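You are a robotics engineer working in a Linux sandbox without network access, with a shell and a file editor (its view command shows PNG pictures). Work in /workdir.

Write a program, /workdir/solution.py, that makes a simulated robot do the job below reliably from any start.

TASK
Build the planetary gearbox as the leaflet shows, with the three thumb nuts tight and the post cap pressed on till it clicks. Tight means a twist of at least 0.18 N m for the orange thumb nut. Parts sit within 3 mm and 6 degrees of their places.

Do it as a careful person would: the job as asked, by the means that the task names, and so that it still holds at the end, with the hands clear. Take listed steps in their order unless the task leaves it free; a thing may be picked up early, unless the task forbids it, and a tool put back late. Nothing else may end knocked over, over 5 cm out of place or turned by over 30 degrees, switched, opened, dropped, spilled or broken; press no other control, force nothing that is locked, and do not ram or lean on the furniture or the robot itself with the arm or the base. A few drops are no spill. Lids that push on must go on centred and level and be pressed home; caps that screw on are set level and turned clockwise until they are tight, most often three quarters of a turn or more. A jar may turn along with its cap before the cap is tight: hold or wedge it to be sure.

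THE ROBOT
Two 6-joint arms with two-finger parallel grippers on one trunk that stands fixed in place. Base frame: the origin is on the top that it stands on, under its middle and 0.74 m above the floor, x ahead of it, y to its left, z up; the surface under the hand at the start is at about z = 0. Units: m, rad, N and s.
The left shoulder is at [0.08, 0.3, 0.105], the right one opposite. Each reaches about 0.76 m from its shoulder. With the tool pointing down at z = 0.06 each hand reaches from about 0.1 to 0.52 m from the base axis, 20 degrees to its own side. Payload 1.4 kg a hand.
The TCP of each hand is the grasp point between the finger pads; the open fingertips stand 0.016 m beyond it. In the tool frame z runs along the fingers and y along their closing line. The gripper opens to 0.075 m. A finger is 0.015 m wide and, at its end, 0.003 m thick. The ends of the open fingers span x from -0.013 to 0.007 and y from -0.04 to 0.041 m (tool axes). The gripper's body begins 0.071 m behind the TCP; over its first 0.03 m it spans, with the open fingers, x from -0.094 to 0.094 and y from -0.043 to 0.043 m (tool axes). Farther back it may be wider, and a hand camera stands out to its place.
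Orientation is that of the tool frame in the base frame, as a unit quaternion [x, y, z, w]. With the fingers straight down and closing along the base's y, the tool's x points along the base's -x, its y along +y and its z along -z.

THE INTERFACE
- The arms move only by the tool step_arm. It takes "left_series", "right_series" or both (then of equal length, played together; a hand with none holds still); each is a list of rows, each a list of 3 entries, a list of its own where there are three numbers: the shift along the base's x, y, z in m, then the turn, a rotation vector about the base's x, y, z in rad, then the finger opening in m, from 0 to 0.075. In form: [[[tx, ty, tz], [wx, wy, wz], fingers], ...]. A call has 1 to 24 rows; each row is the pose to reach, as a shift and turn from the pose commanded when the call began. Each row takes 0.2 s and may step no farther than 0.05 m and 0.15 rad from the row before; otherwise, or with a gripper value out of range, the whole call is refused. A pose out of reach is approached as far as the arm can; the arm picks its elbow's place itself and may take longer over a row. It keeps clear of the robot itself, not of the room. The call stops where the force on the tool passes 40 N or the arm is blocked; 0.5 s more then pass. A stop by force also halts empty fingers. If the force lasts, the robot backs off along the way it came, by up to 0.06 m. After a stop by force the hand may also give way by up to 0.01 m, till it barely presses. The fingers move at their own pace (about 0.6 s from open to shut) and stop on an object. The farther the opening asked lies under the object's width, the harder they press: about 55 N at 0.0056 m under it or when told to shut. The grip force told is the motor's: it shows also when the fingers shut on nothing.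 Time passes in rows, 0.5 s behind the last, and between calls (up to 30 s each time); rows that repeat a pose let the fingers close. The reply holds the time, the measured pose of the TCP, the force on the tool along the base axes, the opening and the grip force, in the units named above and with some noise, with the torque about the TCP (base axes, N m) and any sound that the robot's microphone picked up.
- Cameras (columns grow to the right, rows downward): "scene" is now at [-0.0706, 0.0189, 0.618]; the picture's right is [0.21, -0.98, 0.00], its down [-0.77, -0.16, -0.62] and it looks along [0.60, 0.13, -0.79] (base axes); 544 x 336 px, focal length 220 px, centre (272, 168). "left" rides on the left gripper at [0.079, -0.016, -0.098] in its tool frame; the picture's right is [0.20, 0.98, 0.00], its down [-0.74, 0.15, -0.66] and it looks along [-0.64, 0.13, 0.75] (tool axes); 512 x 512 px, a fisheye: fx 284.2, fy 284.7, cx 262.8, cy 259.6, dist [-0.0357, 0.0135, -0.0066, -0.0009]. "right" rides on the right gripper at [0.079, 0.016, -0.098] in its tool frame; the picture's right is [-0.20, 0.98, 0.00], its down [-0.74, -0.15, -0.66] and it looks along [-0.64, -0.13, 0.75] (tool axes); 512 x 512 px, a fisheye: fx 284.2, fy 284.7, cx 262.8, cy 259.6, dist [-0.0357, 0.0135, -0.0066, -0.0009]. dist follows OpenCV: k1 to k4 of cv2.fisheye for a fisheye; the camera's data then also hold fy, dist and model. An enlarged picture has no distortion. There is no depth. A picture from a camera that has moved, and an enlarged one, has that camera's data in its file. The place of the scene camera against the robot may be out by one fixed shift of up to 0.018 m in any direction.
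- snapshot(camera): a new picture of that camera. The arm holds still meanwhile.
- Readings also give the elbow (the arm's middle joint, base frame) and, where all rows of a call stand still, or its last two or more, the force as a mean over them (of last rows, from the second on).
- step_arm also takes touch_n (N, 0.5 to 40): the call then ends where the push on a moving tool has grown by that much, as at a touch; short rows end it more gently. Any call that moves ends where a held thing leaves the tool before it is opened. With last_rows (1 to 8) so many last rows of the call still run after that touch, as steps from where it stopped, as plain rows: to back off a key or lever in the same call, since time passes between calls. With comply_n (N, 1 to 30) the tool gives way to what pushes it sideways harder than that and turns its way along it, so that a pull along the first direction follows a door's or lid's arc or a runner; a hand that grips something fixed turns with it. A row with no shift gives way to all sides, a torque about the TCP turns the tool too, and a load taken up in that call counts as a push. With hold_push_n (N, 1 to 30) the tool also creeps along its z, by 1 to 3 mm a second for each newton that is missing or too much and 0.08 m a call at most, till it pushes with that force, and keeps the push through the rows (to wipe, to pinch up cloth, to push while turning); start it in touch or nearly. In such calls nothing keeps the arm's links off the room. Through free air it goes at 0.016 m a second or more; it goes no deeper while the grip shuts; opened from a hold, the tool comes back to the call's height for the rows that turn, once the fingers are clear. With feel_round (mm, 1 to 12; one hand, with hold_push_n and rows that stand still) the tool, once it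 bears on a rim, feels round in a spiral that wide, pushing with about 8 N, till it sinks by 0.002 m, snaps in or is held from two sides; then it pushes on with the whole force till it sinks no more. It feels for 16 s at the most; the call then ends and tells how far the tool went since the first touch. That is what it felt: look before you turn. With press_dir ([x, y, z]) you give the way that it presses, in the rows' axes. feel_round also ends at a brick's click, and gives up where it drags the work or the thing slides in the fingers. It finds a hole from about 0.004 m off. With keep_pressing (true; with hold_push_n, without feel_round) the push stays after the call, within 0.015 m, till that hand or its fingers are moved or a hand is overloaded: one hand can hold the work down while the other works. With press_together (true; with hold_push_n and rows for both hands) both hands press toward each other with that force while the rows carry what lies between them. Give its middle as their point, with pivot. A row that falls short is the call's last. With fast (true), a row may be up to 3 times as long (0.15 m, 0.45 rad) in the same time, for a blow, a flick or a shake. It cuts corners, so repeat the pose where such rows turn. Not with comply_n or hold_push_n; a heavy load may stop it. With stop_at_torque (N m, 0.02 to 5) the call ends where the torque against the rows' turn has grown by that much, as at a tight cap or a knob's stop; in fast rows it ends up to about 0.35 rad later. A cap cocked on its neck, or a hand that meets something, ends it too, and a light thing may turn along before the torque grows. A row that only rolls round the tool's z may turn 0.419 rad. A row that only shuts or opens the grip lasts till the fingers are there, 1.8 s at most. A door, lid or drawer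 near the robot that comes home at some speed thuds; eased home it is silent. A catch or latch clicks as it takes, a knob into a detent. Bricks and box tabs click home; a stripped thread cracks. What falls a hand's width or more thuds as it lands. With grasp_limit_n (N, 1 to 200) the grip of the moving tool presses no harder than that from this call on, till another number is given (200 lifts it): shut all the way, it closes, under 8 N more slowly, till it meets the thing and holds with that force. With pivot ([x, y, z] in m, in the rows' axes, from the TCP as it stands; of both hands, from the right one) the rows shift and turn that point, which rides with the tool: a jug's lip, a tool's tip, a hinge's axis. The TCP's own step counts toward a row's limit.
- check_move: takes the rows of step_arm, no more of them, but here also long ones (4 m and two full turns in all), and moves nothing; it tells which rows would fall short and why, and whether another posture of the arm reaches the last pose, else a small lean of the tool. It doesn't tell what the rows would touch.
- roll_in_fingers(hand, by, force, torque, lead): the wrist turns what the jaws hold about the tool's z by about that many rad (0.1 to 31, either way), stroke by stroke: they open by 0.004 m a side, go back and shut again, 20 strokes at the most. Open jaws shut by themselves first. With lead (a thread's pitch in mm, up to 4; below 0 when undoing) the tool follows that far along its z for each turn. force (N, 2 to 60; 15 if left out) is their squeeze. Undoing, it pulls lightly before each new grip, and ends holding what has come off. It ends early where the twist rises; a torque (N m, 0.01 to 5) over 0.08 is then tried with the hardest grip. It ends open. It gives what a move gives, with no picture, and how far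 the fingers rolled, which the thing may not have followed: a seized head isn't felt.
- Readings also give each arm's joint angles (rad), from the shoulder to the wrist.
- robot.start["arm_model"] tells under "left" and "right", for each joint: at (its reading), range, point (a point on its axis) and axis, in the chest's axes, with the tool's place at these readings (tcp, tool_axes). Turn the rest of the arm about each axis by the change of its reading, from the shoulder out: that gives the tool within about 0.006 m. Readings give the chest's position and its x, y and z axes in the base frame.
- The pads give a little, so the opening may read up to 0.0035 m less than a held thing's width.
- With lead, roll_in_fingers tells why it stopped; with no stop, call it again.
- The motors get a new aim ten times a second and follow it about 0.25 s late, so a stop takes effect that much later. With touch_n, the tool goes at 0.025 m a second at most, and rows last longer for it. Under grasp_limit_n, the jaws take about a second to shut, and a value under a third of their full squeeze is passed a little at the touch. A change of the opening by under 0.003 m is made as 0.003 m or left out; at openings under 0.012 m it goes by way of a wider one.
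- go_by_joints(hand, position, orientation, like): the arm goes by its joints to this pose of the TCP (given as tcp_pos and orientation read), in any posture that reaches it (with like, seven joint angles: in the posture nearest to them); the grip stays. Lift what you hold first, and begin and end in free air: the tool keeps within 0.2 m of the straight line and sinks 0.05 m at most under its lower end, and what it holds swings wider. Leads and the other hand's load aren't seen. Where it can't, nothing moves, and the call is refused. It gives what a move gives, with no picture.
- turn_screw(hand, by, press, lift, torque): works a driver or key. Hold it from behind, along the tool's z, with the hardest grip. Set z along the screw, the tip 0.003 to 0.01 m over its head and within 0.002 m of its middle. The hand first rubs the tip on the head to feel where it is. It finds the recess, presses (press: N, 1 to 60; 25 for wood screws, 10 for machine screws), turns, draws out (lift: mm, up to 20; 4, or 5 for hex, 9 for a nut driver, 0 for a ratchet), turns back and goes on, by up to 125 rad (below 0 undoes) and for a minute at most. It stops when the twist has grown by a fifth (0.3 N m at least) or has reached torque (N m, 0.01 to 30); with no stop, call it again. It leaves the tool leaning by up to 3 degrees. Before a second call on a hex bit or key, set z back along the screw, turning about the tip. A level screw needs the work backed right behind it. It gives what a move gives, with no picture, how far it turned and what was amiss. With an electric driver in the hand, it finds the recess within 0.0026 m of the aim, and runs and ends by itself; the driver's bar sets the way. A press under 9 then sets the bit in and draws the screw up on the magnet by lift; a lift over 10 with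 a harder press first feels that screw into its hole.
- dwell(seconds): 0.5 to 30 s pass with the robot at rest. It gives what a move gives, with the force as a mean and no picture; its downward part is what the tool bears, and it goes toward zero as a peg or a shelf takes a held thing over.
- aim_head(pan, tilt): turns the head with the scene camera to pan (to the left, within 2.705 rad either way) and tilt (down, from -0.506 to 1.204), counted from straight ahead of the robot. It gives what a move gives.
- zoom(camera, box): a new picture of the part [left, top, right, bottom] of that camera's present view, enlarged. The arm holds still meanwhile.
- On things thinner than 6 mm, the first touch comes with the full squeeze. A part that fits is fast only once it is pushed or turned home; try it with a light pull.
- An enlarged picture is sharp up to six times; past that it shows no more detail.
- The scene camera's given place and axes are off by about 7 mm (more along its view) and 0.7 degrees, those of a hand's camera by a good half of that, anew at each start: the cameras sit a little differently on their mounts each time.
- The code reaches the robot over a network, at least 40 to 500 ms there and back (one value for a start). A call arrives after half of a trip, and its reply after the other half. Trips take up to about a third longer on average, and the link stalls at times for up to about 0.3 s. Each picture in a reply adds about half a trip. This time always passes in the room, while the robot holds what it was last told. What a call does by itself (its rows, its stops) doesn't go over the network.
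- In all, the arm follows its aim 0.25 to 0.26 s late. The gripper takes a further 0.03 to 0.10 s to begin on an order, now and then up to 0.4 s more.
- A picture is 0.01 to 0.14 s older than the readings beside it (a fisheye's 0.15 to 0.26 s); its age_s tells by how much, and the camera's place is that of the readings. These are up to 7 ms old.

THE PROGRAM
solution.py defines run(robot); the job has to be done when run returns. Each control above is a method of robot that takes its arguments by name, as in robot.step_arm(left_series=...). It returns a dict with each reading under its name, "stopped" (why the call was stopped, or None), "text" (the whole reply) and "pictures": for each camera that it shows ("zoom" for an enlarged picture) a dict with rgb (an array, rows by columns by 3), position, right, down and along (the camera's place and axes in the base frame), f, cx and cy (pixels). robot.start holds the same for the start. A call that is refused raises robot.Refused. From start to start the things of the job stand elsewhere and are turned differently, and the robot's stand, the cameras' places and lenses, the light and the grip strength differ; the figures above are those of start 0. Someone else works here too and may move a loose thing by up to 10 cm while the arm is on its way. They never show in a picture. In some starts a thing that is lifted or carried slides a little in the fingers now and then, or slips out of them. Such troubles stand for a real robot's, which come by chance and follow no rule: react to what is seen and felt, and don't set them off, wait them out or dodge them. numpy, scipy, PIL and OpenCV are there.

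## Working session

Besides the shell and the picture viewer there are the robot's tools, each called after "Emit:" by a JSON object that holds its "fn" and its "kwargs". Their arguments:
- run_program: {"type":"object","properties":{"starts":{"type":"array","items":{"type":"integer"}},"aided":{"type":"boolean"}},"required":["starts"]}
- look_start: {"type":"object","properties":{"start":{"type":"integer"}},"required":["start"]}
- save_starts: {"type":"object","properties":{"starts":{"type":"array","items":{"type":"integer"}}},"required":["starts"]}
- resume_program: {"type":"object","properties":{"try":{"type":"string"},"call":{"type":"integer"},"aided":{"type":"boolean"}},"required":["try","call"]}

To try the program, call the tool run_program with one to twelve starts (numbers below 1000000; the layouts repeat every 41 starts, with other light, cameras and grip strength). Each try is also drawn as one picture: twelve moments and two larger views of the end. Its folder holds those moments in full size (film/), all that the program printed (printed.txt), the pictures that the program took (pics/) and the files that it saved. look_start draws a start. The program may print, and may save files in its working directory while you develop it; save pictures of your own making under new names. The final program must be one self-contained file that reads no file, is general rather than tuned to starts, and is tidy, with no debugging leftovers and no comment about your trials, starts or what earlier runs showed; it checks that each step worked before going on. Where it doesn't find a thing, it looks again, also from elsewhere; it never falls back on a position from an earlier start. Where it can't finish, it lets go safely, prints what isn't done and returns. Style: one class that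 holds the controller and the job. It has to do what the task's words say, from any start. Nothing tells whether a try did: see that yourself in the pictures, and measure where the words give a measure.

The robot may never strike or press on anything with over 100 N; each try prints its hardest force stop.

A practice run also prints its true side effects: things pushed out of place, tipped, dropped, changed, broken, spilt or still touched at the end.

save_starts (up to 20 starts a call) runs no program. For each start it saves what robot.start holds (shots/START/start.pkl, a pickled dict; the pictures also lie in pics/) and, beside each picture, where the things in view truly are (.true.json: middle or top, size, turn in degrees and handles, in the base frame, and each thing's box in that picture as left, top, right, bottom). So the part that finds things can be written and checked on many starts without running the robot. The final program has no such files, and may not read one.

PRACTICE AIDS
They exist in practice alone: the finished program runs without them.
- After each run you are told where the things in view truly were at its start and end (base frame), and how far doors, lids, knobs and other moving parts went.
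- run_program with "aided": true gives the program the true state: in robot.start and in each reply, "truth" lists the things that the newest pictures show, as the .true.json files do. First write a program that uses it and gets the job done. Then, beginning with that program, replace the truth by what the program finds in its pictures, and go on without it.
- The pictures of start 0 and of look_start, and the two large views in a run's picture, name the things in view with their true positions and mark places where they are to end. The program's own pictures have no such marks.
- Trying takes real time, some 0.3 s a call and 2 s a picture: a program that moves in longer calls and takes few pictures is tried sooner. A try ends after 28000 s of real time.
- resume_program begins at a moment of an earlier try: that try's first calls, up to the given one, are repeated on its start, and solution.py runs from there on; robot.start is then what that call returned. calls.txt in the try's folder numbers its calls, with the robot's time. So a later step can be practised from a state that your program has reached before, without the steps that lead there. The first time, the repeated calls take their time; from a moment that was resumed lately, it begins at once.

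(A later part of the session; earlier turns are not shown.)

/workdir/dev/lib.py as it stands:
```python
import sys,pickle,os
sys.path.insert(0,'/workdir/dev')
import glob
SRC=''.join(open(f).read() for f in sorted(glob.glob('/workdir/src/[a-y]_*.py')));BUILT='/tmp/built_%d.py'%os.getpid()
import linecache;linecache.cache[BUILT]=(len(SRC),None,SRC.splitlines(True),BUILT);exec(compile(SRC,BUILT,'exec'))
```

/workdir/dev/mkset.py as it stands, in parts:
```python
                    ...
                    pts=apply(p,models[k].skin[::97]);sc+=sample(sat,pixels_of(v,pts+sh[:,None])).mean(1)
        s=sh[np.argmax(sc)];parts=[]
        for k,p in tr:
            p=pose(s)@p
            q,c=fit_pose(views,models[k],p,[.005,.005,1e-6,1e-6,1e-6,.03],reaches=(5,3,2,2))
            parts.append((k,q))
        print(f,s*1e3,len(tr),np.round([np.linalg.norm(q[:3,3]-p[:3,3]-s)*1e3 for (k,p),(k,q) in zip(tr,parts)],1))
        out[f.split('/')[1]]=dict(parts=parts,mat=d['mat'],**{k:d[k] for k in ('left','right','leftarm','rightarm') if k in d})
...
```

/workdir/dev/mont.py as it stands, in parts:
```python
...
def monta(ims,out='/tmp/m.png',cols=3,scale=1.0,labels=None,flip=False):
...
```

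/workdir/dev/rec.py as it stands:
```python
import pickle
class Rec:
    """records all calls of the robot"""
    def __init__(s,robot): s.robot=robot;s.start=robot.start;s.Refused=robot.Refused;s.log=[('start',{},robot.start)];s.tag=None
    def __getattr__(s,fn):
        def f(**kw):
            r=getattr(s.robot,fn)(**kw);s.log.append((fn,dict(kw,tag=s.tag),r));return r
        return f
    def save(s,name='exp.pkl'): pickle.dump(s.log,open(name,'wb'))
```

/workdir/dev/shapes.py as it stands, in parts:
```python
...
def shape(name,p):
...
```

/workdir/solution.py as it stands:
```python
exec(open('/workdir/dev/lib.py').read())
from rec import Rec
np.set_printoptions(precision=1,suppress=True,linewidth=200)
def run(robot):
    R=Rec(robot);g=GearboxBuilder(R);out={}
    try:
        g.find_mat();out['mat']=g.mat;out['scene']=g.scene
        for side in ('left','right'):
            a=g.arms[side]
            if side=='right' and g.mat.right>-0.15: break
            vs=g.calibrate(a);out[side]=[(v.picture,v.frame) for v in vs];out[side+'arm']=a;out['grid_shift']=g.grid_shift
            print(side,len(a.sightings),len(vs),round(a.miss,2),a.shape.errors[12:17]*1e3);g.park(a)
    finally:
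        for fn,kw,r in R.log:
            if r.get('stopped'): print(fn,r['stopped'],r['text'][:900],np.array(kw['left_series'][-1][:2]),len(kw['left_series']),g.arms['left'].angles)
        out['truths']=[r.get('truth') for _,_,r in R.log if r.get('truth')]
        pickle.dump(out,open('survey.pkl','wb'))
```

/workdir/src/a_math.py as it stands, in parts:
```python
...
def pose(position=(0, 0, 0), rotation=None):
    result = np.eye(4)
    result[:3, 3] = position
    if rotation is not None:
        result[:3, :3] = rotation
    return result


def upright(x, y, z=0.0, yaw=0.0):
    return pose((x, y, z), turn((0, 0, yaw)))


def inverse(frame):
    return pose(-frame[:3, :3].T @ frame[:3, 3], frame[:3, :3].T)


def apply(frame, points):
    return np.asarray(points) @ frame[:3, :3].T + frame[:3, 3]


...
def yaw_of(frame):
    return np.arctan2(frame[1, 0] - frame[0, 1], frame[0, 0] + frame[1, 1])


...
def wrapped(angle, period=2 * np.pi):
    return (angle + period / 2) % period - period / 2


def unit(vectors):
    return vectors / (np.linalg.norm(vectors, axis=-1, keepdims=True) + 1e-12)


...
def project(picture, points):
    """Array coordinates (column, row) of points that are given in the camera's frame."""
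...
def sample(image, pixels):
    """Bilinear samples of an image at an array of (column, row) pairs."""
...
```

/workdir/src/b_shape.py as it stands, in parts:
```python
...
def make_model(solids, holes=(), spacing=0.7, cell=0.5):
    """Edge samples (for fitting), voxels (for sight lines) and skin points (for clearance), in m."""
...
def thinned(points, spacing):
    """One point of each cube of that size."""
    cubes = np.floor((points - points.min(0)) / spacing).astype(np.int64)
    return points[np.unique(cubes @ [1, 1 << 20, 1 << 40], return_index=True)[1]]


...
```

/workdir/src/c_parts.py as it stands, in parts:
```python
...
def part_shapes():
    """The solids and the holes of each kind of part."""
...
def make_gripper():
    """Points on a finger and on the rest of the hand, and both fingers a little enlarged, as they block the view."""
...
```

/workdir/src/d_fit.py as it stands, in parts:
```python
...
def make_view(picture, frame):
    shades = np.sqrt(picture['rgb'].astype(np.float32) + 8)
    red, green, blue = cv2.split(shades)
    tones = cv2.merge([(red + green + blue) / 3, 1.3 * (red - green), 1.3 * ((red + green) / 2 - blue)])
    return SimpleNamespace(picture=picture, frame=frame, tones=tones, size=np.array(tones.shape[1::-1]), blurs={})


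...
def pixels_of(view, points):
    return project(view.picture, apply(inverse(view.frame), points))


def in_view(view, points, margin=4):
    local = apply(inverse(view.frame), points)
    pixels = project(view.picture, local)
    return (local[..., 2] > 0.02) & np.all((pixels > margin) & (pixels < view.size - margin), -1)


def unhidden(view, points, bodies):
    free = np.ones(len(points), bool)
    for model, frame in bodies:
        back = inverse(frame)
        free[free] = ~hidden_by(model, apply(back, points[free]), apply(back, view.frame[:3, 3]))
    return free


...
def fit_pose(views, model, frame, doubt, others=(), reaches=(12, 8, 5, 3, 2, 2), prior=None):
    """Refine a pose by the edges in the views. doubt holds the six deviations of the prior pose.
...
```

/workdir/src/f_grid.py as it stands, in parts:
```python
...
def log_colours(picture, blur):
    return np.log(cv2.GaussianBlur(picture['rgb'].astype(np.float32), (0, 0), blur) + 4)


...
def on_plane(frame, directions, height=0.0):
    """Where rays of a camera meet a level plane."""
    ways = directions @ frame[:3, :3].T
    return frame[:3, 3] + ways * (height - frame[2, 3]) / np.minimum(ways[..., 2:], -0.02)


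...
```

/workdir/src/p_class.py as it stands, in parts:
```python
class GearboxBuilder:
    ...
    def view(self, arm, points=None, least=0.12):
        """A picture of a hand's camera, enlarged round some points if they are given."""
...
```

```bash
cd /workdir; python - <<'E'
s=open('dev/mkset.py').read()
s=s.replace("s=sh[np.argmax(sc)];parts=[]\n","""s=sh[np.argmax(sc)];parts=[]
        s=s+np.median([fit_pose(views,models[k],pose(s)@p,[.02,.02,1e-6,1e-6,1e-6,.03],reaches=(8,5,3,2,2))[0][:3,3]-p[:3,3]-s for k,p in tr if k in('nut','sun','crank','cap','ring')],0)
""").replace("parts.append((k,q))","parts.append((k,p));qs.append((k,q))").replace("s=sh[np.argmax(sc)];parts=[]","s=sh[np.argmax(sc)];parts=[];qs=[]").replace("zip(tr,parts)","zip(tr,qs)")
open('dev/mkset.py','w').write(s)
E
python dev/mkset.py
cat > dev/colstat.py <<'E'
exec(open('/workdir/dev/lib.py').read())
from PIL import Image,ImageDraw
S=pickle.load(open('data/surveys.pkl','rb'))
models={k:make_model(*v) for k,v in part_shapes().items()};G=make_gripper()
data={}
for name,d in S.items():
    for side in ('left','right'):
        if side not in d: continue
        arm=d[side+'arm']
        for pic,fr in d[side]:
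            v=make_view(pic,fr);L=log_colours(pic,0.6)-arm.tint
            tool=fr@inverse(arm.shape.camera)
            bl=[(G.blockers[0],tool@pose((0,.0375,0))),(G.blockers[1],tool@pose((0,-.0375,0)))]
            bodies=[(models[k],p) for k,p in d['parts']]
            for k,p in d['parts']:
                pts=apply(p,models[k].skin[::11]);pts=pts[in_view(v,pts,30)]
                if len(pts)<20 or np.linalg.norm(p[:3,3]-fr[:3,3])>0.4: continue
                loc=apply(inverse(fr),pts);ok=(loc[:,1]/loc[:,2]<0.2)&(unit(loc)[:,2]>0.6);pts=pts[ok]
                if len(pts)<20: continue
                pts=pts[unhidden(v,pts,bodies+bl)]
                if len(pts)<10: continue
                data.setdefault(k,[]).append((name,sample(L,pixels_of(v,pts))))
            # background
            g=np.stack(np.meshgrid(np.arange(0.13,0.5,0.007),np.arange(d['mat'].right+.03,d['mat'].left+0.09,0.007),0),-1).reshape(-1,3)
            g=g[in_view(v,g,30)];loc=apply(inverse(fr),g);g=g[(loc[:,1]/loc[:,2]<0.1)&(unit(loc)[:,2]>0.6)]
            g=g[np.min([np.linalg.norm(g-p[:3,3],axis=1)-(0.12 if k in('base','ring','cover') else 0.05) for k,p in d['parts']],0)>0]
            g=g[unhidden(v,g,bodies+bl)];m=d['mat']
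            onm=(g[:,0]>m.near+.02)&(g[:,0]<m.far-.02)&(g[:,1]<m.left-.02);onw=(g[:,0]<m.far-.02)&((g[:,0]<m.near-.02)|(g[:,1]>m.left+.02))
            if onm.sum()>5: data.setdefault('mat',[]).append((name,sample(L,pixels_of(v,g[onm]))))
            if onw.sum()>5: data.setdefault('wood',[]).append((name,sample(L,pixels_of(v,g[onw]))))
pickle.dump(data,open('/tmp/col.pkl','wb'))
for k,l in data.items():
    X=np.array([np.percentile(np.c_[x[:,0]-x[:,1],x[:,2]-x[:,1],x.max(1)],[50],axis=0)[0] for n,x in l])
    A=np.concatenate([x for n,x in l]);A=np.c_[A[:,0]-A[:,1],A[:,2]-A[:,1],A[:,1]]
    print(k,len(l),'r-g',np.percentile(A[:,0],[5,25,50,75,95]).round(2),'b-g',np.percentile(A[:,1],[5,25,50,75,95]).round(2),'g',np.percentile(A[:,2],[5,25,50,75,95]).round(2))
print({n:np.round(d['leftarm'].tint,2) for n,d in S.items()})
E
python dev/colstat.py
```

```text
runs/011_start1/survey.pkl [-4.19999244e+00  1.90185571e+00  9.30598669e-07] 14 [0.8 0.5 0.9 0.4 0.7 0.3 0.4 0.5 1.2 0.2 0.1 0.3 0.8 0.6]
runs/011_start10/survey.pkl [-6.45765873e+00  4.03557912e-01 -4.28735194e-07] 13 [0.1 0.2 0.7 0.2 0.3 0.2 0.3 0.7 0.1 0.3 0.3 0.2 0.2]
runs/011_start2/survey.pkl [2.56730752e-01 1.46977021e+00 3.04903733e-08] 13 [0.9 0.4 0.8 0.3 0.6 0.2 0.6 0.6 0.4 0.4 0.3 0.4 0.5]
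runs/011_start3/survey.pkl [8.78162176e+00 1.05664657e+00 2.88699802e-07] 14 [0.5 0.7 0.3 0.6 0.2 0.6 0.8 0.1 1.  0.5 0.  0.8 0.5 1.4]
runs/012_start45/survey.pkl [-7.90323705e+00  2.34867352e+00  4.46008269e-07] 14 [0.4 0.9 0.8 0.4 0.9 0.9 1.  0.2 0.5 0.5 0.3 0.3 0.4 0.3]
runs/012_start46/survey.pkl [6.85909409e-01 1.52880251e-01 2.27484388e-07] 14 [0.3 0.5 0.6 0.6 0.1 0.4 0.2 1.  0.7 0.5 0.5 0.8 0.9 0.2]
runs/012_start47/survey.pkl [-4.90500937e+00 -1.88089068e+00 -4.32734511e-07] 14 [1.3 1.1 0.9 1.4 1.3 0.9 1.3 1.  0.3 1.  0.6 0.6 1.1 0.8]
runs/012_start49/survey.pkl [-5.21756048e-02 -1.38609251e+00  7.15095475e-08] 14 [1.  0.7 0.4 1.4 0.6 0.3 0.2 1.  0.2 0.4 1.2 0.4 0.1 0.4]
runs/012_start52/survey.pkl [-8.92176735e-01 -2.23322305e+00  2.19855279e-06] 14 [0.9 1.2 0.9 0.4 0.3 0.6 0.4 0.5 0.5 0.3 0.7 0.2 0.3 0. ]
runs/012_start54/survey.pkl [-5.53638242e+00 -2.56419532e+00  4.80523535e-07] 14 [0.5 0.2 0.3 1.1 0.4 0.6 0.6 0.2 1.  0.8 0.8 0.6 0.2 0.8]
runs/012_start55/survey.pkl [1.13604191e+00 1.27499388e+00 5.70846553e-07] 14 [0.4 0.4 0.3 0.6 0.7 0.2 0.4 0.7 0.3 0.6 0.5 0.4 0.  0.2]
bearing 55 r-g [-0.02  0.04  0.17  0.43  0.89] b-g [-0.19 -0.13 -0.08 -0.02  0.02] g [-1.08 -0.8  -0.58 -0.39 -0.1 ]
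carrier 71 r-g [0.05 0.16 0.26 0.3  0.33] b-g [-1.26 -1.   -0.64 -0.27 -0.05] g [-0.94 -0.53 -0.33 -0.14  0.07]
ring 63 r-g [-0.45 -0.31 -0.23 -0.13  0.  ] b-g [0.07 0.26 0.38 0.44 0.53] g [-1.69 -1.23 -0.93 -0.7  -0.38]
planet 162 r-g [0.03 0.1  0.12 0.14 0.17] b-g [-0.21 -0.16 -0.14 -0.11 -0.04] g [-0.99 -0.56 -0.3  -0.06  0.21]
cap 62 r-g [-0.05 -0.    0.03  0.09  0.16] b-g [-0.13 -0.07 -0.02  0.01  0.05] g [-1.68 -1.24 -0.96 -0.67 -0.29]
mat 191 r-g [-0.03 -0.01  0.    0.01  0.02] b-g [-0.03 -0.01 -0.    0.01  0.02] g [-0.33 -0.1   0.03  0.12  0.21]
wood 147 r-g [0.16 0.18 0.19 0.21 0.23] b-g [-0.27 -0.24 -0.22 -0.2  -0.17] g [-0.42 -0.21 -0.05  0.09  0.26]
base 112 r-g [0.   0.08 0.1  0.11 0.12] b-g [-0.11 -0.09 -0.07 -0.05  0.01] g [-0.72 -0.47 -0.33 -0.15  0.15]
crank 74 r-g [-0.66 -0.5  -0.37 -0.2  -0.03] b-g [-0.61 -0.51 -0.41 -0.25 -0.08] g [-1.17 -0.72 -0.43 -0.22 -0.03]
nut 164 r-g [0.26 0.49 0.65 0.75 0.83] b-g [-1.05 -0.79 -0.57 -0.33 -0.1 ] g [-1.22 -0.81 -0.5  -0.28 -0.08]
sun 60 r-g [0.19 0.53 0.84 1.01 1.19] b-g [-0.29 -0.22 -0.14 -0.06  0.01] g [-2.03 -1.44 -1.14 -0.8  -0.29]
cover 70 r-g [-0.01  0.04  0.08  0.1   0.11] b-g [-0.08 -0.05 -0.04 -0.01  0.03] g [-1.11 -0.58 -0.3  -0.14  0.01]
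{'011_start1': array([4.62, 4.77, 4.89], dtype=float32), '011_start10': array([4.59, 4.75, 4.88], dtype=float32), '011_start2': array([4.89, 5.01, 5.11], dtype=float32), '011_start3': array([4.75, 4.87, 5.01], dtype=float32), '012_start45': array([4.84, 4.99, 5.09], dtype=float32), '012_start46': array([4.73, 4.89, 5.02], dtype=float32), '012_start47': array([4.88, 5.01, 5.12], dtype=float32), '012_start49': array([4.69, 4.83, 4.92], dtype=float32), '012_start52': array([4.68, 4.8 , 4.92], dtype=float32), '012_start54': array([4.84, 4.93, 5.  ], dtype=float32), '012_start55': array([4.63, 4.81, 4.97], dtype=float32)}
```

```bash
cd /workdir; cat > src/h_find.py <<'E'


# ---------------------------------------------------------------- finding parts by their colours
# A colour is the logarithm of red over green, of blue over green and of green, against the mat's; with deviations.

COLOURS = {
    'mat': ((0, 0, -0.05), (0.03, 0.03, 0.3)),
    'wood': ((0.19, -0.22, -0.1), (0.025, 0.03, 0.3)),
    'white': ((0.12, -0.135, -0.2), (0.025, 0.025, 0.4)),
    'grey': ((0.095, -0.06, -0.35), (0.025, 0.025, 0.3)),
    'black': ((0.04, -0.04, -1.3), (0.07, 0.07, 0.3)),
    'blue': ((-0.28, 0.38, -1.0), (0.12, 0.12, 0.45)),
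    'yellow': ((0.27, -0.85, -0.3), (0.07, 0.25, 0.4)),
    'green': ((-0.42, -0.44, -0.5), (0.16, 0.14, 0.45)),
    'orange': ((0.68, -0.65, -0.5), (0.13, 0.2, 0.35)),
    'red': ((0.8, -0.14, -1.1), (0.25, 0.1, 0.45)),
}


def colour_labels(picture, tint):
    """For each pixel, the number of the likeliest colour."""
    red, green, blue = cv2.split(log_colours(picture, 0.8) - tint.astype(np.float32))
    channels = red - green, blue - green, green
    costs = [sum(((channel - middle) / spread) ** 2 / 2 + float(np.log(spread))
                 for channel, middle, spread in zip(channels, *colour)) for colour in COLOURS.values()]
    return np.argmin(costs, 0).astype(np.uint8)


def floor_map(view, tint, centre, half, cell, blockers):
    """The colours of a view, cast onto the table round a centre. What is hidden or out of view is -1."""
    low, steps = np.asarray(centre[:2]) - half, np.arange(int(2 * half / cell)) * cell
    ground = np.stack(np.broadcast_arrays(low[0] + steps[:, None], low[1] + steps, 0.0), -1)
    local = apply(inverse(view.frame), ground)
    pixels = np.rint(project(view.picture, local)).astype(int)
    shown = (unit(local)[..., 2] > 0.55) & np.all((pixels >= 0) & (pixels < view.size), -1)
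    coarse = ground[::4, ::4]
    free = unhidden(view, coarse.reshape(-1, 3), blockers).reshape(coarse.shape[:2])
    shown &= np.kron(free, np.ones((4, 4), bool))[:len(steps), :len(steps)]
    labels = colour_labels(view.picture, tint)[np.clip(pixels[..., 1], 0, view.size[1] - 1),
                                               np.clip(pixels[..., 0], 0, view.size[0] - 1)]
    return SimpleNamespace(low=low, cell=cell, eye=view.frame[:3, 3], labels=np.where(shown, labels.astype(int), -1))


def shadow_match(floor, signs, kind, frame, reach):
    """Slide a part's outline, as cast onto the table, over the map. Returns how well it fits at best, and where."""
    points = apply(frame, kind.dots)
    cast = floor.eye[:2] + (points[:, :2] - floor.eye[:2]) * floor.eye[2] / (floor.eye[2] - points[:, 2:])
    cells = np.rint((cast - floor.low) / floor.cell).astype(int)
    band, slack = int(np.ceil(4 * MM / floor.cell)), int(reach / floor.cell)
    corner = cells.min(0) - band - 1
    shadow = np.zeros(cells.max(0) - corner + band + 2, np.uint8)
    shadow[tuple((cells - corner).T)] = 1
    shadow = cv2.morphologyEx(shadow, cv2.MORPH_CLOSE, np.ones((3, 3), np.uint8))
    around = cv2.dilate(shadow, cv2.getStructuringElement(cv2.MORPH_ELLIPSE, (2 * band + 1,) * 2)) - shadow
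    template = (0.6 * shadow / shadow.sum() - 0.4 * around / around.sum()).astype(np.float32)
    shift = np.float32([[1, 0, slack - corner[1]], [0, 1, slack - corner[0]]])
    window = cv2.warpAffine(signs, shift, (shadow.shape[1] + 2 * slack, shadow.shape[0] + 2 * slack))
    scores = cv2.matchTemplate(window, template, cv2.TM_CCORR)
    best = np.array(np.unravel_index(np.argmax(scores), scores.shape))
    return scores.max(), pose(np.r_[(best - slack) * floor.cell * (1 - kind.height / 2 / floor.eye[2]), 0]) @ frame


def sightings(floor, kind):
    """Scores and poses of what looks like this kind of part on a map, the best first."""
    own = np.isin(floor.labels, [list(COLOURS).index(name) for name in kind.colours])
    signs = np.where(floor.labels < 0, 0, 2 * own - 1).astype(np.float32)
    key = np.uint8(floor.labels == list(COLOURS).index(kind.colours[0]))
    key = cv2.morphologyEx(cv2.morphologyEx(key, cv2.MORPH_CLOSE, np.ones((2, 2))), cv2.MORPH_OPEN,
                           np.ones((int(np.ceil(kind.thinnest / floor.cell)),) * 2))
    _, _, stats, centres = cv2.connectedComponentsWithStats(key)
    areas, found = stats[1:, 4] * floor.cell ** 2 / kind.area, []
    for centre in centres[1:][(areas > 0.15) & (areas < 8)]:
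        spot = floor.low + centre[::-1] * floor.cell
        spot += (floor.eye[:2] - spot) * kind.height / 3 / floor.eye[2]
        yaws = np.arange(0, kind.outline_period, 0.2) if kind.outline_period else [0.0]
        score, frame = max((shadow_match(floor, signs, kind, upright(*spot, 0, yaw), 0.01 + 0.5 * kind.radius)
                            for yaw in yaws), key=lambda match: match[0])
        if score < 0.25:
            continue
        yaws = np.linspace(-0.15, 0.15, 7) if kind.outline_period else [0.0]
        found.append(max((shadow_match(floor, signs, kind, frame @ upright(0, 0, 0, yaw), 0.008) for yaw in yaws),
                         key=lambda match: match[0]))
    return sorted(found, key=lambda match: -match[0])
E
cat > src/i_kinds.py <<'E'


# ---------------------------------------------------------------- the kinds of parts

def make_kinds():
    """For each kind: its model, its colours, and the turns after which its outline and its details repeat."""
    full, third = 2 * np.pi, 2 * np.pi / 3
    table = {
        'base': (['grey'], 20, full, full), 'bearing': (['red', 'grey', 'white', 'black'], 1, 0, 0),
        'carrier': (['yellow', 'grey', 'white'], 3, third, third), 'ring': (['blue'], 3, third, third),
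        'planet': (['white', 'grey'], 7, 0, full / 12), 'sun': (['red'], 8, 0, full / 4),
        'cover': (['grey'], 6, third, third), 'nut': (['orange'], 4, 0, full / 14),
        'crank': (['green'], 3, full, full), 'cap': (['black'], 7, 0, 0)}
    kinds = {}
    for name, shape in part_shapes().items():
        colours, thinnest, outline_period, period = table[name]
        model = make_model(*shape)
        kinds[name] = SimpleNamespace(
            name=name, model=model, colours=colours, thinnest=thinnest * MM, outline_period=outline_period,
            period=period, dots=thinned(model.skin, 1.4 * MM), area=model.voxels.any(0).sum() * model.cell ** 2,
            height=model.points[:, 2].max(), radius=np.linalg.norm(model.points[:, :2], axis=1).max())
    return kinds
E
cat > dev/findtest.py <<'E'
exec(open('/workdir/dev/lib.py').read())
S=pickle.load(open('data/surveys.pkl','rb'))
t0=time.time();K=make_kinds();G=make_gripper();print(time.time()-t0)
from collections import defaultdict
res=defaultdict(list);false=defaultdict(list);t0=time.time();n=0
for name,d in list(S.items())[int(sys.argv[1]):int(sys.argv[2])]:
    best=[[] for _ in d['parts']];arm=d['leftarm'];m=d['mat']
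    for i,(pic,fr) in enumerate(d['left']):
        v=make_view(pic,fr);tool=fr@inverse(arm.shape.camera);n+=1
        bl=[(G.blockers[0],tool@pose((0,.0375,0))),(G.blockers[1],tool@pose((0,-.0375,0)))]
        c=on_plane(fr,unit(np.array([0,-0.35,1.])))
        fl=floor_map(v,arm.tint,c,0.27,1.5*MM,bl)
        for k,kind in K.items():
            for sc,p in sightings(fl,kind):
                x,y=p[:2,3]
                if x>m.far+0.03 or y>m.left+0.1 or y<m.right-0.12: continue
                hit=[j for j,(k2,q) in enumerate(d['parts']) if k2==k and np.linalg.norm(q[:2,3]-p[:2,3])<0.012]
                if hit:
                    q=d['parts'][hit[0]][1];best[hit[0]].append((sc,np.linalg.norm(q[:2,3]-p[:2,3])*1e3,abs(np.degrees(wrapped(yaw_of(q)-yaw_of(p),kind.outline_period or 1e-9)))))
                else: false[k].append((round(float(sc),2),name[9:],i,*[round(float(a),2) for a in p[:2,3]]))
    for (k,q),b in zip(d['parts'],best):
        res[k].append(max(b) if b else (0,0,0))
        if not b or max(b)[0]<0.5: print('weak',name,k,q[:2,3].round(2),round(m.left,2),np.round(b,2).tolist())
print('per view',(time.time()-t0)/n)
for k in K:
    r=np.array(res[k]);r=r[r[:,0]>0];print(k,'best score pct',np.percentile(r[:,0],[0,20,50]).round(2),'err',r[:,1].max().round(1),r[:,2].max().round(1),'false>.45:',sum(f[0]>.45 for f in false[k]),sorted(false[k])[::-1][:3])
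E
python dev/findtest.py 0 11
```

```text
0.24984359741210938
weak 011_start1 planet [ 0.12 -0.09] 0.33 [[0.29, 7.84, 0.0]]
weak 011_start1 cover [ 0.37 -0.21] 0.33 [[0.29, 11.11, 4.25], [0.46, 3.79, 1.48]]
weak 011_start1 cap [0.27 0.36] 0.33 [[0.32, 4.8, 0.0], [0.42, 1.08, 0.0]]
weak 011_start2 base [0.22 0.1 ] 0.38 []
weak 011_start2 cap [ 0.29 -0.03] 0.38 [[0.34, 3.26, 0.0], [0.27, 6.92, 0.0], [0.37, 1.23, 0.0], [0.35, 2.8, 0.0], [0.32, 4.26, 0.0], [0.3, 1.12, 0.0]]
weak 011_start3 cover [0.38 0.07] 0.64 [[0.43, 2.01, 3.0], [0.43, 1.03, 3.0], [0.42, 2.35, 3.0]]
weak 011_start3 cap [0.   0.42] 0.64 [[0.37, 4.12, 0.0]]
weak 012_start49 planet [0.13 0.42] 0.38 []
weak 012_start52 base [0.43 0.37] 0.58 [[0.47, 7.98, 90.43], [0.28, 7.26, 4.48]]
per view 0.3526130770192002
base best score pct [0.47 0.52 0.6 ] err 11.2 90.4 false>.45: 33 [(0.9, '52', 7, 0.43, 0.35), (0.87, '47', 4, 0.3, 0.05), (0.86, '2', 2, 0.24, 0.11)]
bearing best score pct [0.51 0.7  0.79] err 4.6 0.0 false>.45: 54 [(0.77, '49', 3, 0.13, 0.08), (0.76, '49', 10, 0.13, 0.08), (0.75, '49', 1, 0.13, 0.08)]
carrier best score pct [0.65 0.7  0.72] err 2.2 2.6 false>.45: 3 [(0.72, '2', 7, 0.17, 0.41), (0.63, '2', 1, 0.17, 0.41), (0.57, '2', 0, 0.17, 0.41)]
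ring best score pct [0.69 0.79 0.83] err 2.9 1.6 false>.45: 0 []
planet best score pct [0.29 0.71 0.81] err 11.0 0.0 false>.45: 99 [(0.64, '3', 4, 0.24, -0.08), (0.6, '3', 4, 0.34, -0.08), (0.59, '47', 2, -0.04, -0.18)]
sun best score pct [0.73 0.82 0.85] err 5.9 0.0 false>.45: 0 [(0.4, '45', 6, 0.33, -0.08), (0.28, '1', 0, 0.2, 0.35), (0.27, '49', 8, 0.23, 0.36)]
cover best score pct [0.43 0.53 0.63] err 6.1 3.1 false>.45: 1 [(0.52, '1', 7, 0.38, -0.22), (0.36, '2', 8, 0.34, -0.15), (0.35, '2', 8, 0.26, 0.11)]
nut best score pct [0.74 0.77 0.82] err 5.7 0.0 false>.45: 0 []
crank best score pct [0.86 0.88 0.9 ] err 3.6 3.2 false>.45: 2 [(0.48, '10', 2, 0.61, 0.24), (0.47, '47', 1, 0.56, 0.05), (0.45, '49', 5, 0.21, -0.01)]
cap best score pct [0.37 0.42 0.66] err 4.1 0.0 false>.45: 22 [(0.71, '54', 6, 0.36, -0.09), (0.61, '3', 8, 0.38, 0.55), (0.59, '54', 1, 0.47, 0.34)]
```

```bash
cd /workdir; cat > dev/labview.py <<'E'
exec(open('/workdir/dev/lib.py').read())
from mont import monta
PAL=np.array([(120,170,230),(200,170,120),(255,255,255),(130,130,130),(0,0,0),(0,0,200),(255,255,0),(0,180,0),(255,140,0),(220,0,0)],np.uint8)
if __name__=='__main__':
    S=pickle.load(open('data/surveys.pkl','rb'));ims=[];lab=[]
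    for name,k,j in [('011_start2','cap',0),('011_start2','base',0),('011_start3','cover',0),('011_start1','cap',0),('012_start49','planet',-1),('011_start1','cover',0)]:
        d=S[name];ps=[p for k2,p in d['parts'] if k2==k];p=ps[j] if j>=0 else min(ps,key=lambda p:abs(p[1,3]-0.42))
        vs=[make_view(*v) for v in d['left']]
        def q(v):
            l=apply(inverse(v.frame),p[:3,3]);return np.linalg.norm(l)+(l[1]/l[2]>0.1)+(not in_view(v,p[:3,3],20))*2
        v=min(vs,key=q);c=np.clip(pixels_of(v,p[:3,3]).astype(int),100,412);sl=np.s_[c[1]-100:c[1]+100,c[0]-100:c[0]+100]
        ims+=[v.picture['rgb'][sl],PAL[colour_labels(v.picture,d['leftarm'].tint)][sl]];lab+=[name+k,'']
    monta(ims,cols=4,scale=1.8,labels=lab)
E
python dev/labview.py
```

```text
(no output)
```

View /tmp/m.png

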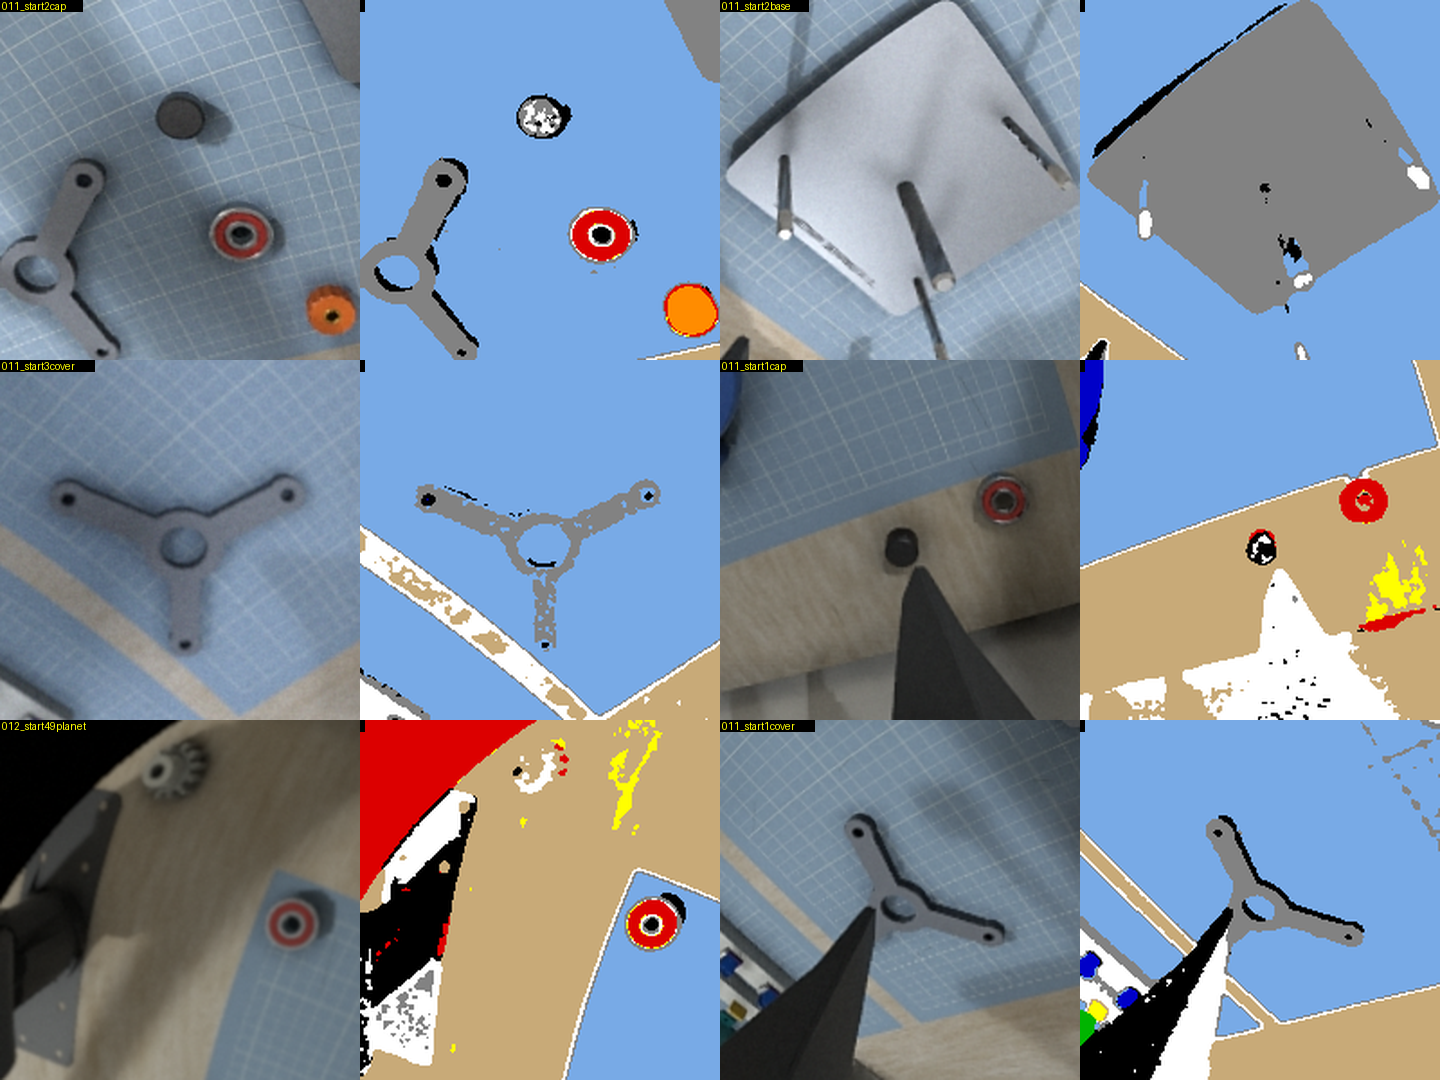

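```bash
cd /workdir; cat > /tmp/v.py <<'E'
import pickle,numpy as np
D=pickle.load(open('/tmp/col.pkl','rb'))
names=sorted({n for n,x in D['mat']})
for n in names:
    row=[]
    for k in ('mat','wood','planet','base','cover','cap'):
        X=np.array([np.median(np.c_[x[:,0]-x[:,2],(x[:,0]+x[:,2])/2-x[:,1],x[:,1]],0) for m,x in D[k] if m==n])
        if k=='mat': row.append('mat w%.3f t%.3f g%.2f'%tuple(X.std(0)))
        else: row.append('%s %.2f..%.2f t%.2f'%(k,X[:,0].min(),X[:,0].max(),np.median(X[:,1])))
    print(n[9:],' | '.join(row))
E
python /tmp/v.py
```

```text
1 mat w0.007 t0.002 g0.09 | wood 0.34..0.48 t-0.01 | planet 0.21..0.39 t-0.01 | base 0.15..0.21 t0.01 | cover 0.11..0.14 t0.02 | cap 0.40..0.41 t-0.01
10 mat w0.006 t0.002 g0.16 | wood 0.34..0.43 t-0.02 | planet 0.20..0.31 t-0.02 | base 0.05..0.18 t0.00 | cover 0.07..0.11 t0.01 | cap -0.01..0.03 t-0.01
2 mat w0.006 t0.001 g0.09 | wood 0.43..0.44 t-0.02 | planet 0.14..0.29 t-0.01 | base 0.02..0.17 t0.01 | cover 0.08..0.14 t0.02 | cap -0.02..0.08 t0.01Traceback (most recent call last):
  File "/tmp/v.py", line 9, in <module>
    else: row.append('%s %.2f..%.2f t%.2f'%(k,X[:,0].min(),X[:,0].max(),np.median(X[:,1])))
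                                              ~^^^^^
IndexError: too many indices for array: array is 1-dimensional, but 2 were indexed
```

```bash
cd /workdir; python - <<'E'
s=open('src/h_find.py').read()
a=s.index("COLOURS = {");b=s.index("def shadow_match")
s=s[:a]+'''COLOURS = {
    'mat': ((0, 0, -0.1), (0.03, 0.03, 0.35)),
    'wood': ((0.2, -0.24, -0.2), (0.035, 0.055, 0.4)),
    'plain': ((0.1, -0.085, -0.4), (0.035, 0.05, 0.5)),
    'blue': ((-0.28, 0.38, -1.0), (0.12, 0.12, 0.45)),
    'yellow': ((0.27, -0.9, -0.3), (0.07, 0.2, 0.4)),
    'green': ((-0.42, -0.44, -0.5), (0.16, 0.14, 0.45)),
    'orange': ((0.68, -0.65, -0.5), (0.13, 0.2, 0.35)),
    'red': ((0.8, -0.14, -1.1), (0.22, 0.1, 0.45)),
}
LABELS = {name: number for number, name in enumerate([*COLOURS, 'dark'])}


def surroundings(values, size):
    """The median round each cell of a map, over a square of that many cells."""
    coarse = np.uint8(np.clip(values[::2, ::2] * 50 + 128, 0, 255))
    return (cv2.resize(cv2.medianBlur(coarse, int(size / 4) * 2 + 1), values.shape[::-1]) - 127.5) / 50


def colour_labels(shades, cell):
    """For each cell of a map, the number of its colour. Plain and dark are also judged against the surroundings."""
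    red, green, blue = cv2.split(shades)
    labels = np.argmin([sum(((channel - middle) / spread) ** 2 / 2 + float(np.log(spread)) for channel, middle, spread
                            in zip((red - green, blue - green, green), *colour)) for colour in COLOURS.values()], 0)
    paler = red - blue < surroundings(red - blue, 0.07 / cell) - 0.07
    labels[paler & (labels == LABELS['wood'])] = LABELS['plain']
    darker = green < surroundings(green, 0.07 / cell) - 0.45
    labels[darker & (labels == LABELS['plain'])] = LABELS['dark']
    labels[green < np.minimum(surroundings(green, 0.07 / cell) - 0.7, -0.9)] = LABELS['dark']
    return labels


def floor_map(view, tint, centre, half, cell, blockers):
    """The colours of a view, cast onto the table round a centre. What is hidden or out of view is -1."""
    low, steps = np.asarray(centre[:2]) - half, np.arange(int(2 * half / cell)) * cell
    ground = np.stack(np.broadcast_arrays(low[0] + steps[:, None], low[1] + steps, 0.0), -1)
    local = apply(inverse(view.frame), ground)
    pixels = project(view.picture, local)
    shown = (unit(local)[..., 2] > 0.55) & np.all((pixels >= 0) & (pixels < view.size), -1)
    coarse = ground[::4, ::4]
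    free = unhidden(view, coarse.reshape(-1, 3), blockers).reshape(coarse.shape[:2])
    shown &= np.kron(free, np.ones((4, 4), bool))[:len(steps), :len(steps)]
    labels = colour_labels(sample(log_colours(view.picture, 0.8), pixels) - tint.astype(np.float32), cell)
    return SimpleNamespace(low=low, cell=cell, eye=view.frame[:3, 3], labels=np.where(shown, labels, -1))


'''+s[b:]
s=s.replace("    labels[green < np.minimum(surroundings(green, 0.07 / cell) - 0.7, -0.9)] = LABELS['dark']\n","")
s=s.replace("own = np.isin(floor.labels, [list(COLOURS).index(name) for name in kind.colours])","own = np.isin(floor.labels, [LABELS[name] for name in kind.colours])")
s=s.replace("key = np.uint8(floor.labels == list(COLOURS).index(kind.colours[0]))","key = np.uint8(own if kind.colours[0] == 'plain' else floor.labels == LABELS[kind.colours[0]])")
open('src/h_find.py','w').write(s)
s=open('src/i_kinds.py').read()
s=s.replace("(['grey'], 20","(['plain', 'dark'], 20").replace("['red', 'grey', 'white', 'black']","['red', 'plain', 'dark']").replace("['yellow', 'grey', 'white']","['yellow', 'plain']").replace("['white', 'grey']","['plain', 'dark']").replace("(['grey'], 6","(['plain', 'dark'], 6").replace("['black']","['dark']")
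open('src/i_kinds.py','w').write(s)
s=open('dev/findtest.py').read()
s=s.replace("np.linalg.norm(q[:2,3]-p[:2,3])<0.012","np.linalg.norm(q[:2,3]-p[:2,3])<(0.025 if k=='base' else 0.012)")
open('dev/findtest.py','w').write(s)
E
python dev/findtest.py 0 11
```

```text
0.26868224143981934
weak 011_start1 cover [ 0.37 -0.21] 0.33 [[0.5, 8.23, 1.38], [0.49, 3.86, 1.48]]
weak 011_start1 cap [0.27 0.36] 0.33 [[0.41, 3.6, 0.0], [0.46, 1.51, 0.0], [0.34, 2.76, 0.0]]
weak 011_start3 cover [0.38 0.07] 0.64 []
weak 011_start3 cap [0.   0.42] 0.64 [[0.39, 5.37, 0.0]]
per view 0.7635745406150818
base best score pct [0.52 0.74 0.82] err 18.6 179.3 false>.45: 0 [(0.44, '47', 9, -0.04, 0.0), (0.44, '47', 2, 0.0, -0.04), (0.37, '55', 1, -0.03, -0.02)]
bearing best score pct [0.51 0.61 0.73] err 9.7 0.0 false>.45: 57 [(0.78, '49', 3, 0.13, 0.08), (0.76, '49', 10, 0.13, 0.08), (0.73, '49', 1, 0.13, 0.08)]
carrier best score pct [0.64 0.68 0.72] err 2.8 2.3 false>.45: 3 [(0.77, '2', 7, 0.17, 0.41), (0.77, '2', 1, 0.17, 0.41), (0.75, '2', 0, 0.17, 0.41)]
ring best score pct [0.7  0.77 0.84] err 3.3 2.1 false>.45: 0 []
planet best score pct [0.61 0.77 0.81] err 5.4 0.0 false>.45: 23 [(0.56, '45', 6, 0.27, -0.13), (0.56, '10', 7, 0.32, 0.22), (0.55, '55', 1, 0.08, 0.22)]
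sun best score pct [0.75 0.84 0.86] err 4.2 0.0 false>.45: 1 [(0.51, '54', 5, 0.23, -0.04), (0.39, '45', 6, 0.33, -0.08)]
cover best score pct [0.5  0.55 0.68] err 8.2 3.1 false>.45: 0 [(0.42, '52', 3, 0.28, -0.16), (0.41, '45', 3, 0.42, -0.14), (0.41, '10', 0, 0.37, -0.15)]
nut best score pct [0.73 0.77 0.82] err 6.3 0.0 false>.45: 0 []
crank best score pct [0.89 0.89 0.9 ] err 3.7 3.2 false>.45: 0 [(0.45, '49', 5, 0.21, -0.01), (0.4, '47', 11, 0.55, 0.07), (0.4, '10', 9, 0.6, 0.29)]
cap best score pct [0.39 0.51 0.57] err 5.5 0.0 false>.45: 15 [(0.67, '49', 11, 0.44, 0.18), (0.57, '49', 11, 0.21, 0.2), (0.56, '1', 9, 0.08, -0.26)]
```

```bash
cd /workdir; python - <<'E'
s=open('src/h_find.py').read()
s=s.replace("""    darker = green < surroundings(green, 0.07 / cell) - 0.45
    labels[darker & (labels == LABELS['plain'])] = LABELS['dark']
""","""    shade = surroundings(green, 0.07 / cell) - green
    labels[(shade > 0.15) & (red - green > 0.025) & (labels == LABELS['mat'])] = LABELS['plain']
    labels[(shade > np.where(labels == LABELS['plain'], 0.45, 0.7)) & (labels <= LABELS['plain'])] = LABELS['dark']
""")
open('src/h_find.py','w').write(s)
s=open('src/i_kinds.py').read()
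s=s.replace("(['plain', 'dark'], 6","(['plain', 'dark'], 4")
open('src/i_kinds.py','w').write(s)
E
python dev/findtest.py 0 11
```

```text
0.27565646171569824
per view 0.7638474377718839
base best score pct [0.59 0.75 0.79] err 23.5 179.3 false>.45: 0 [(0.45, '47', 2, 0.0, -0.04), (0.44, '47', 9, -0.04, 0.0), (0.37, '55', 1, -0.03, -0.02)]
bearing best score pct [0.58 0.7  0.77] err 7.8 0.0 false>.45: 56 [(0.75, '49', 10, 0.13, 0.08), (0.73, '49', 3, 0.13, 0.09), (0.68, '49', 1, 0.13, 0.08)]
carrier best score pct [0.57 0.67 0.7 ] err 3.1 3.2 false>.45: 3 [(0.76, '2', 7, 0.17, 0.41), (0.76, '2', 1, 0.17, 0.41), (0.75, '2', 0, 0.17, 0.41)]
ring best score pct [0.7  0.77 0.84] err 3.3 2.1 false>.45: 0 []
planet best score pct [0.64 0.77 0.82] err 4.7 0.0 false>.45: 22 [(0.55, '55', 1, 0.08, 0.22), (0.55, '10', 7, 0.32, 0.22), (0.54, '46', 10, 0.08, 0.38)]
sun best score pct [0.75 0.84 0.86] err 4.2 0.0 false>.45: 1 [(0.51, '54', 5, 0.23, -0.04), (0.39, '45', 6, 0.33, -0.08)]
cover best score pct [0.51 0.69 0.79] err 5.3 1.4 false>.45: 0 [(0.42, '52', 3, 0.28, -0.16), (0.41, '52', 2, 0.49, 0.3), (0.41, '45', 3, 0.42, -0.14)]
nut best score pct [0.73 0.77 0.82] err 6.3 0.0 false>.45: 0 []
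crank best score pct [0.89 0.89 0.9 ] err 3.7 3.2 false>.45: 0 [(0.45, '49', 5, 0.21, -0.01), (0.4, '47', 11, 0.55, 0.07), (0.4, '10', 9, 0.6, 0.29)]
cap best score pct [0.51 0.75 0.8 ] err 2.8 0.0 false>.45: 19 [(0.68, '49', 11, 0.44, 0.18), (0.64, '49', 9, 0.21, 0.21), (0.61, '49', 3, 0.21, 0.21)]
```

```bash
cd /workdir; cat runs/010_*/solution.py | head -70; cat runs/010_*/printed.txt | tail -12
```

```text
exec(open('/workdir/dev/lib.py').read())
from rec import Rec
np.set_printoptions(precision=2,suppress=True,linewidth=200)
def run(robot):
    R=Rec(robot);g=GearboxBuilder(R);a=g.arms['left'];rng=np.random.default_rng(0)
    try:
        g.swing(g.arms['right'],np.array([-0.9,-0.3,1.7,1.2,0,0]))
        n,e=pickle.load(open('/workdir/runs/008_start0/shape.pkl','rb'));a.shape=corrected(a.nominal,e)
        g.swing(a,np.array([-0.3,0,1.7,1.1,0,0]));g.set_fingers(a,0.05);R.tag='side'
        g.ask('aim_head',pan=0.2,tilt=1.0)
        p=g.ask('snapshot',camera='scene')['pictures']['scene'];C=camera_pose(p);P=np.array([.25,.06,.27]);ray=unit(P-C[:3,3])
        g.ask('zoom',camera='scene',box=zoom_box(p,apply(inverse(C),np.array([[.15,-.15,0],[.5,.25,0],[.15,.25,0],[.5,-.15,0]]))))
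        for axis in (1,0):
            best=None
            for an in np.arange(0,6.28,.1):
              for sg in (1,-1):
                z=turn(ray*an)@unit(np.cross(ray,UP));Rm=np.c_[np.cross(sg*ray,z),sg*ray,z] if axis==1 else np.c_[sg*ray,np.cross(z,sg*ray),z]
                T=pose(P+z*0.06,Rm);q=angles_for(a.shape,T,.1)
                if q is not None and (best is None or np.abs(q-USUAL_ANGLES).sum()<best[0]): best=np.abs(q-USUAL_ANGLES).sum(),q
            print(best);g.swing(a,best[1]);g.ask('dwell',seconds=0.7)
            for half,c in ((.17,(0,0,-.1)),(.08,(-.02,0,-.035))):
                pts=apply(g.tool(a),np.array([[i,j,k] for i in(-1,1) for j in(-1,1) for k in(-1,1)])*half*.6+c)
                g.ask('zoom',camera='scene',box=zoom_box(p,apply(inverse(C),pts)))
    finally: R.save()
(np.float64(2.3054120045355404), array([-0.52, -0.14,  1.62,  1.08,  1.17, -0.04]))
(np.float64(3.4342318911476193), array([-0.46,  0.03,  1.58,  1.51,  1.13, -1.07]))
```

```bash
cd /workdir; cat runs/009_*/solution.py | head -70; cat runs/009_*/printed.txt | tail -22
```

```text
exec(open('/workdir/dev/lib.py').read())
from rec import Rec
np.set_printoptions(precision=1,suppress=True,linewidth=200)
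def jac(a,q):
    T=forward(a.nominal,q);return np.array([difference(forward(a.nominal,q+1e-5*e),T)/1e-5 for e in np.eye(6)]).T
def run(robot):
    R=Rec(robot);g=GearboxBuilder(R);a=g.arms['left'];rng=np.random.default_rng(0)
    P=np.array([0.0018,0.0035,0.003,0.0065,0.007,0.008]);B=np.array([0,.0012,-.001,0,0,0]);a.play=P
    try:
        g.swing(a,np.array([-0.3,0,1.7,1.1,0,0]));res={}
        for x,y,roll,tilt in [(.25,.1,0,0),(.35,.05,.5,.3),(.24,.3,-1,0),(.33,.2,1.2,0),(.3,-.05,-.3,.25),(.36,.3,0,.1)]:
            T=hand_pose((x,y,.125),np.arctan2(y-.3,x-.06)+roll,tilt);at=lambda h:nudged(T,[0,0,h*MM,0,0,0]);Q=lambda h:angles_for(a.shape,at(h),0)
            for var in ('open','fb','fb.5','d1','d1.5','d1.5fb','d2slow'):
                g.swing(a,Q(25)+rng.normal(size=6)*[.15,.0,.0,0,.1,.3]+[0,-.1,.05,-.1,0,0]);g.swing(a,Q(25));E=[]
                if var=='open':
                    h0=25
                    for h in (8,2,-1,-6): g.glide(a,at(h),.15,begin=at(h0));h0=h;E.append(difference(g.tool(a),at(h)))
                elif var[:2]=='fb':
                    g.glide(a,at(8),.15,begin=at(25));E.append(difference(g.tool(a),at(8)));h0=8;s=np.sign(a.aim-a.angles);k=1 if var=='fb' else .5
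                    for h in (6,4,2,-1,-6):
                        e=difference(at(h0),g.tool(a))[:3];dq=Q(h)-Q(h0);dq[:3]+=np.linalg.solve(jac(a,a.angles)[:3,:3],e);h0=h
                        s2=np.where(np.abs(dq)>.0006,np.sign(dq),s);s2[3:]=s[3:];c=a.aim+(s2-s)*P*k*.8;s=s2
                        g.command(a,[c+dq*.5,c+dq])
                        if h in(2,-1,-6): E.append(difference(g.tool(a),at(h)))
                else:
                    amp={'d1':1,'d1.5':1.5,'d1.5fb':1.5,'d2slow':1.0}[var];pat=[1,-1]*12 if var!='d2slow' else [1,1,-1,-1]*6;h0=25;off=np.zeros(6)
                    for h in (8,2,-1,-6):
                        n=8 if h==8 else 4;hs=list(np.linspace(h0,h,n+1)[1:])+[h]*(2 if var!='d2slow' else 4);h0=h
                        g.command(a,[Q(u)+B+off+p*amp*P for u,p in zip(hs,pat)]+[Q(h)+B+off]);E.append(difference(g.tool(a),at(h)))
                        if var.endswith('fb'): off[:3]-=0.7*np.linalg.solve(jac(a,a.angles)[:3,:3],E[-1][:3])
                res.setdefault(var,[]).append(E)
        for k,v in res.items():
            v=np.array(v)*1e3;l=np.linalg.norm(v[...,:2],axis=2);print(k,'xy rms',np.round(np.sqrt((l**2).mean(0)),2).tolist(),'max',l.max(0),'z',v[...,2].std(0),'rot',np.sqrt((v[:,2,3:]**2).mean(0)))
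    finally: R.save()
open xy rms [0.99, 0.79, 0.67, 0.98] max [1.6 1.4 0.9 1.5] z [0.4 0.4 0.5 0.6] rot [3.4 3.3 1.8]
fb xy rms [0.86, 1.0, 0.87, 1.07] max [1.3 1.5 1.3 1.9] z [0.4 1.  0.9 0.5] rot [2.7 5.  8.2]
fb.5 xy rms [0.77, 0.61, 0.37, 0.58] max [1.  0.9 0.5 1. ] z [0.4 1.1 0.8 0.8] rot [4.9 3.5 5.2]
d1 xy rms [0.76, 0.81, 0.85, 0.53] max [1.  1.4 1.3 0.9] z [0.6 0.7 0.4 0.5] rot [3.7 2.2 3. ]
d1.5 xy rms [0.7, 0.66, 0.69, 0.78] max [1.  1.2 1.3 1.4] z [0.3 0.4 0.6 0.6] rot [3.9 3.6 3.7]
d1.5fb xy rms [0.48, 0.67, 1.06, 0.9] max [0.7 1.  1.5 1.7] z [0.4 0.8 0.5 0.6] rot [2.8 1.5 3.3]
d2slow xy rms [0.59, 0.6, 0.81, 1.02] max [1.  0.8 1.5 1.5] z [0.3 0.5 0.5 0.4] rot [2.2 1.4 1.8]
```

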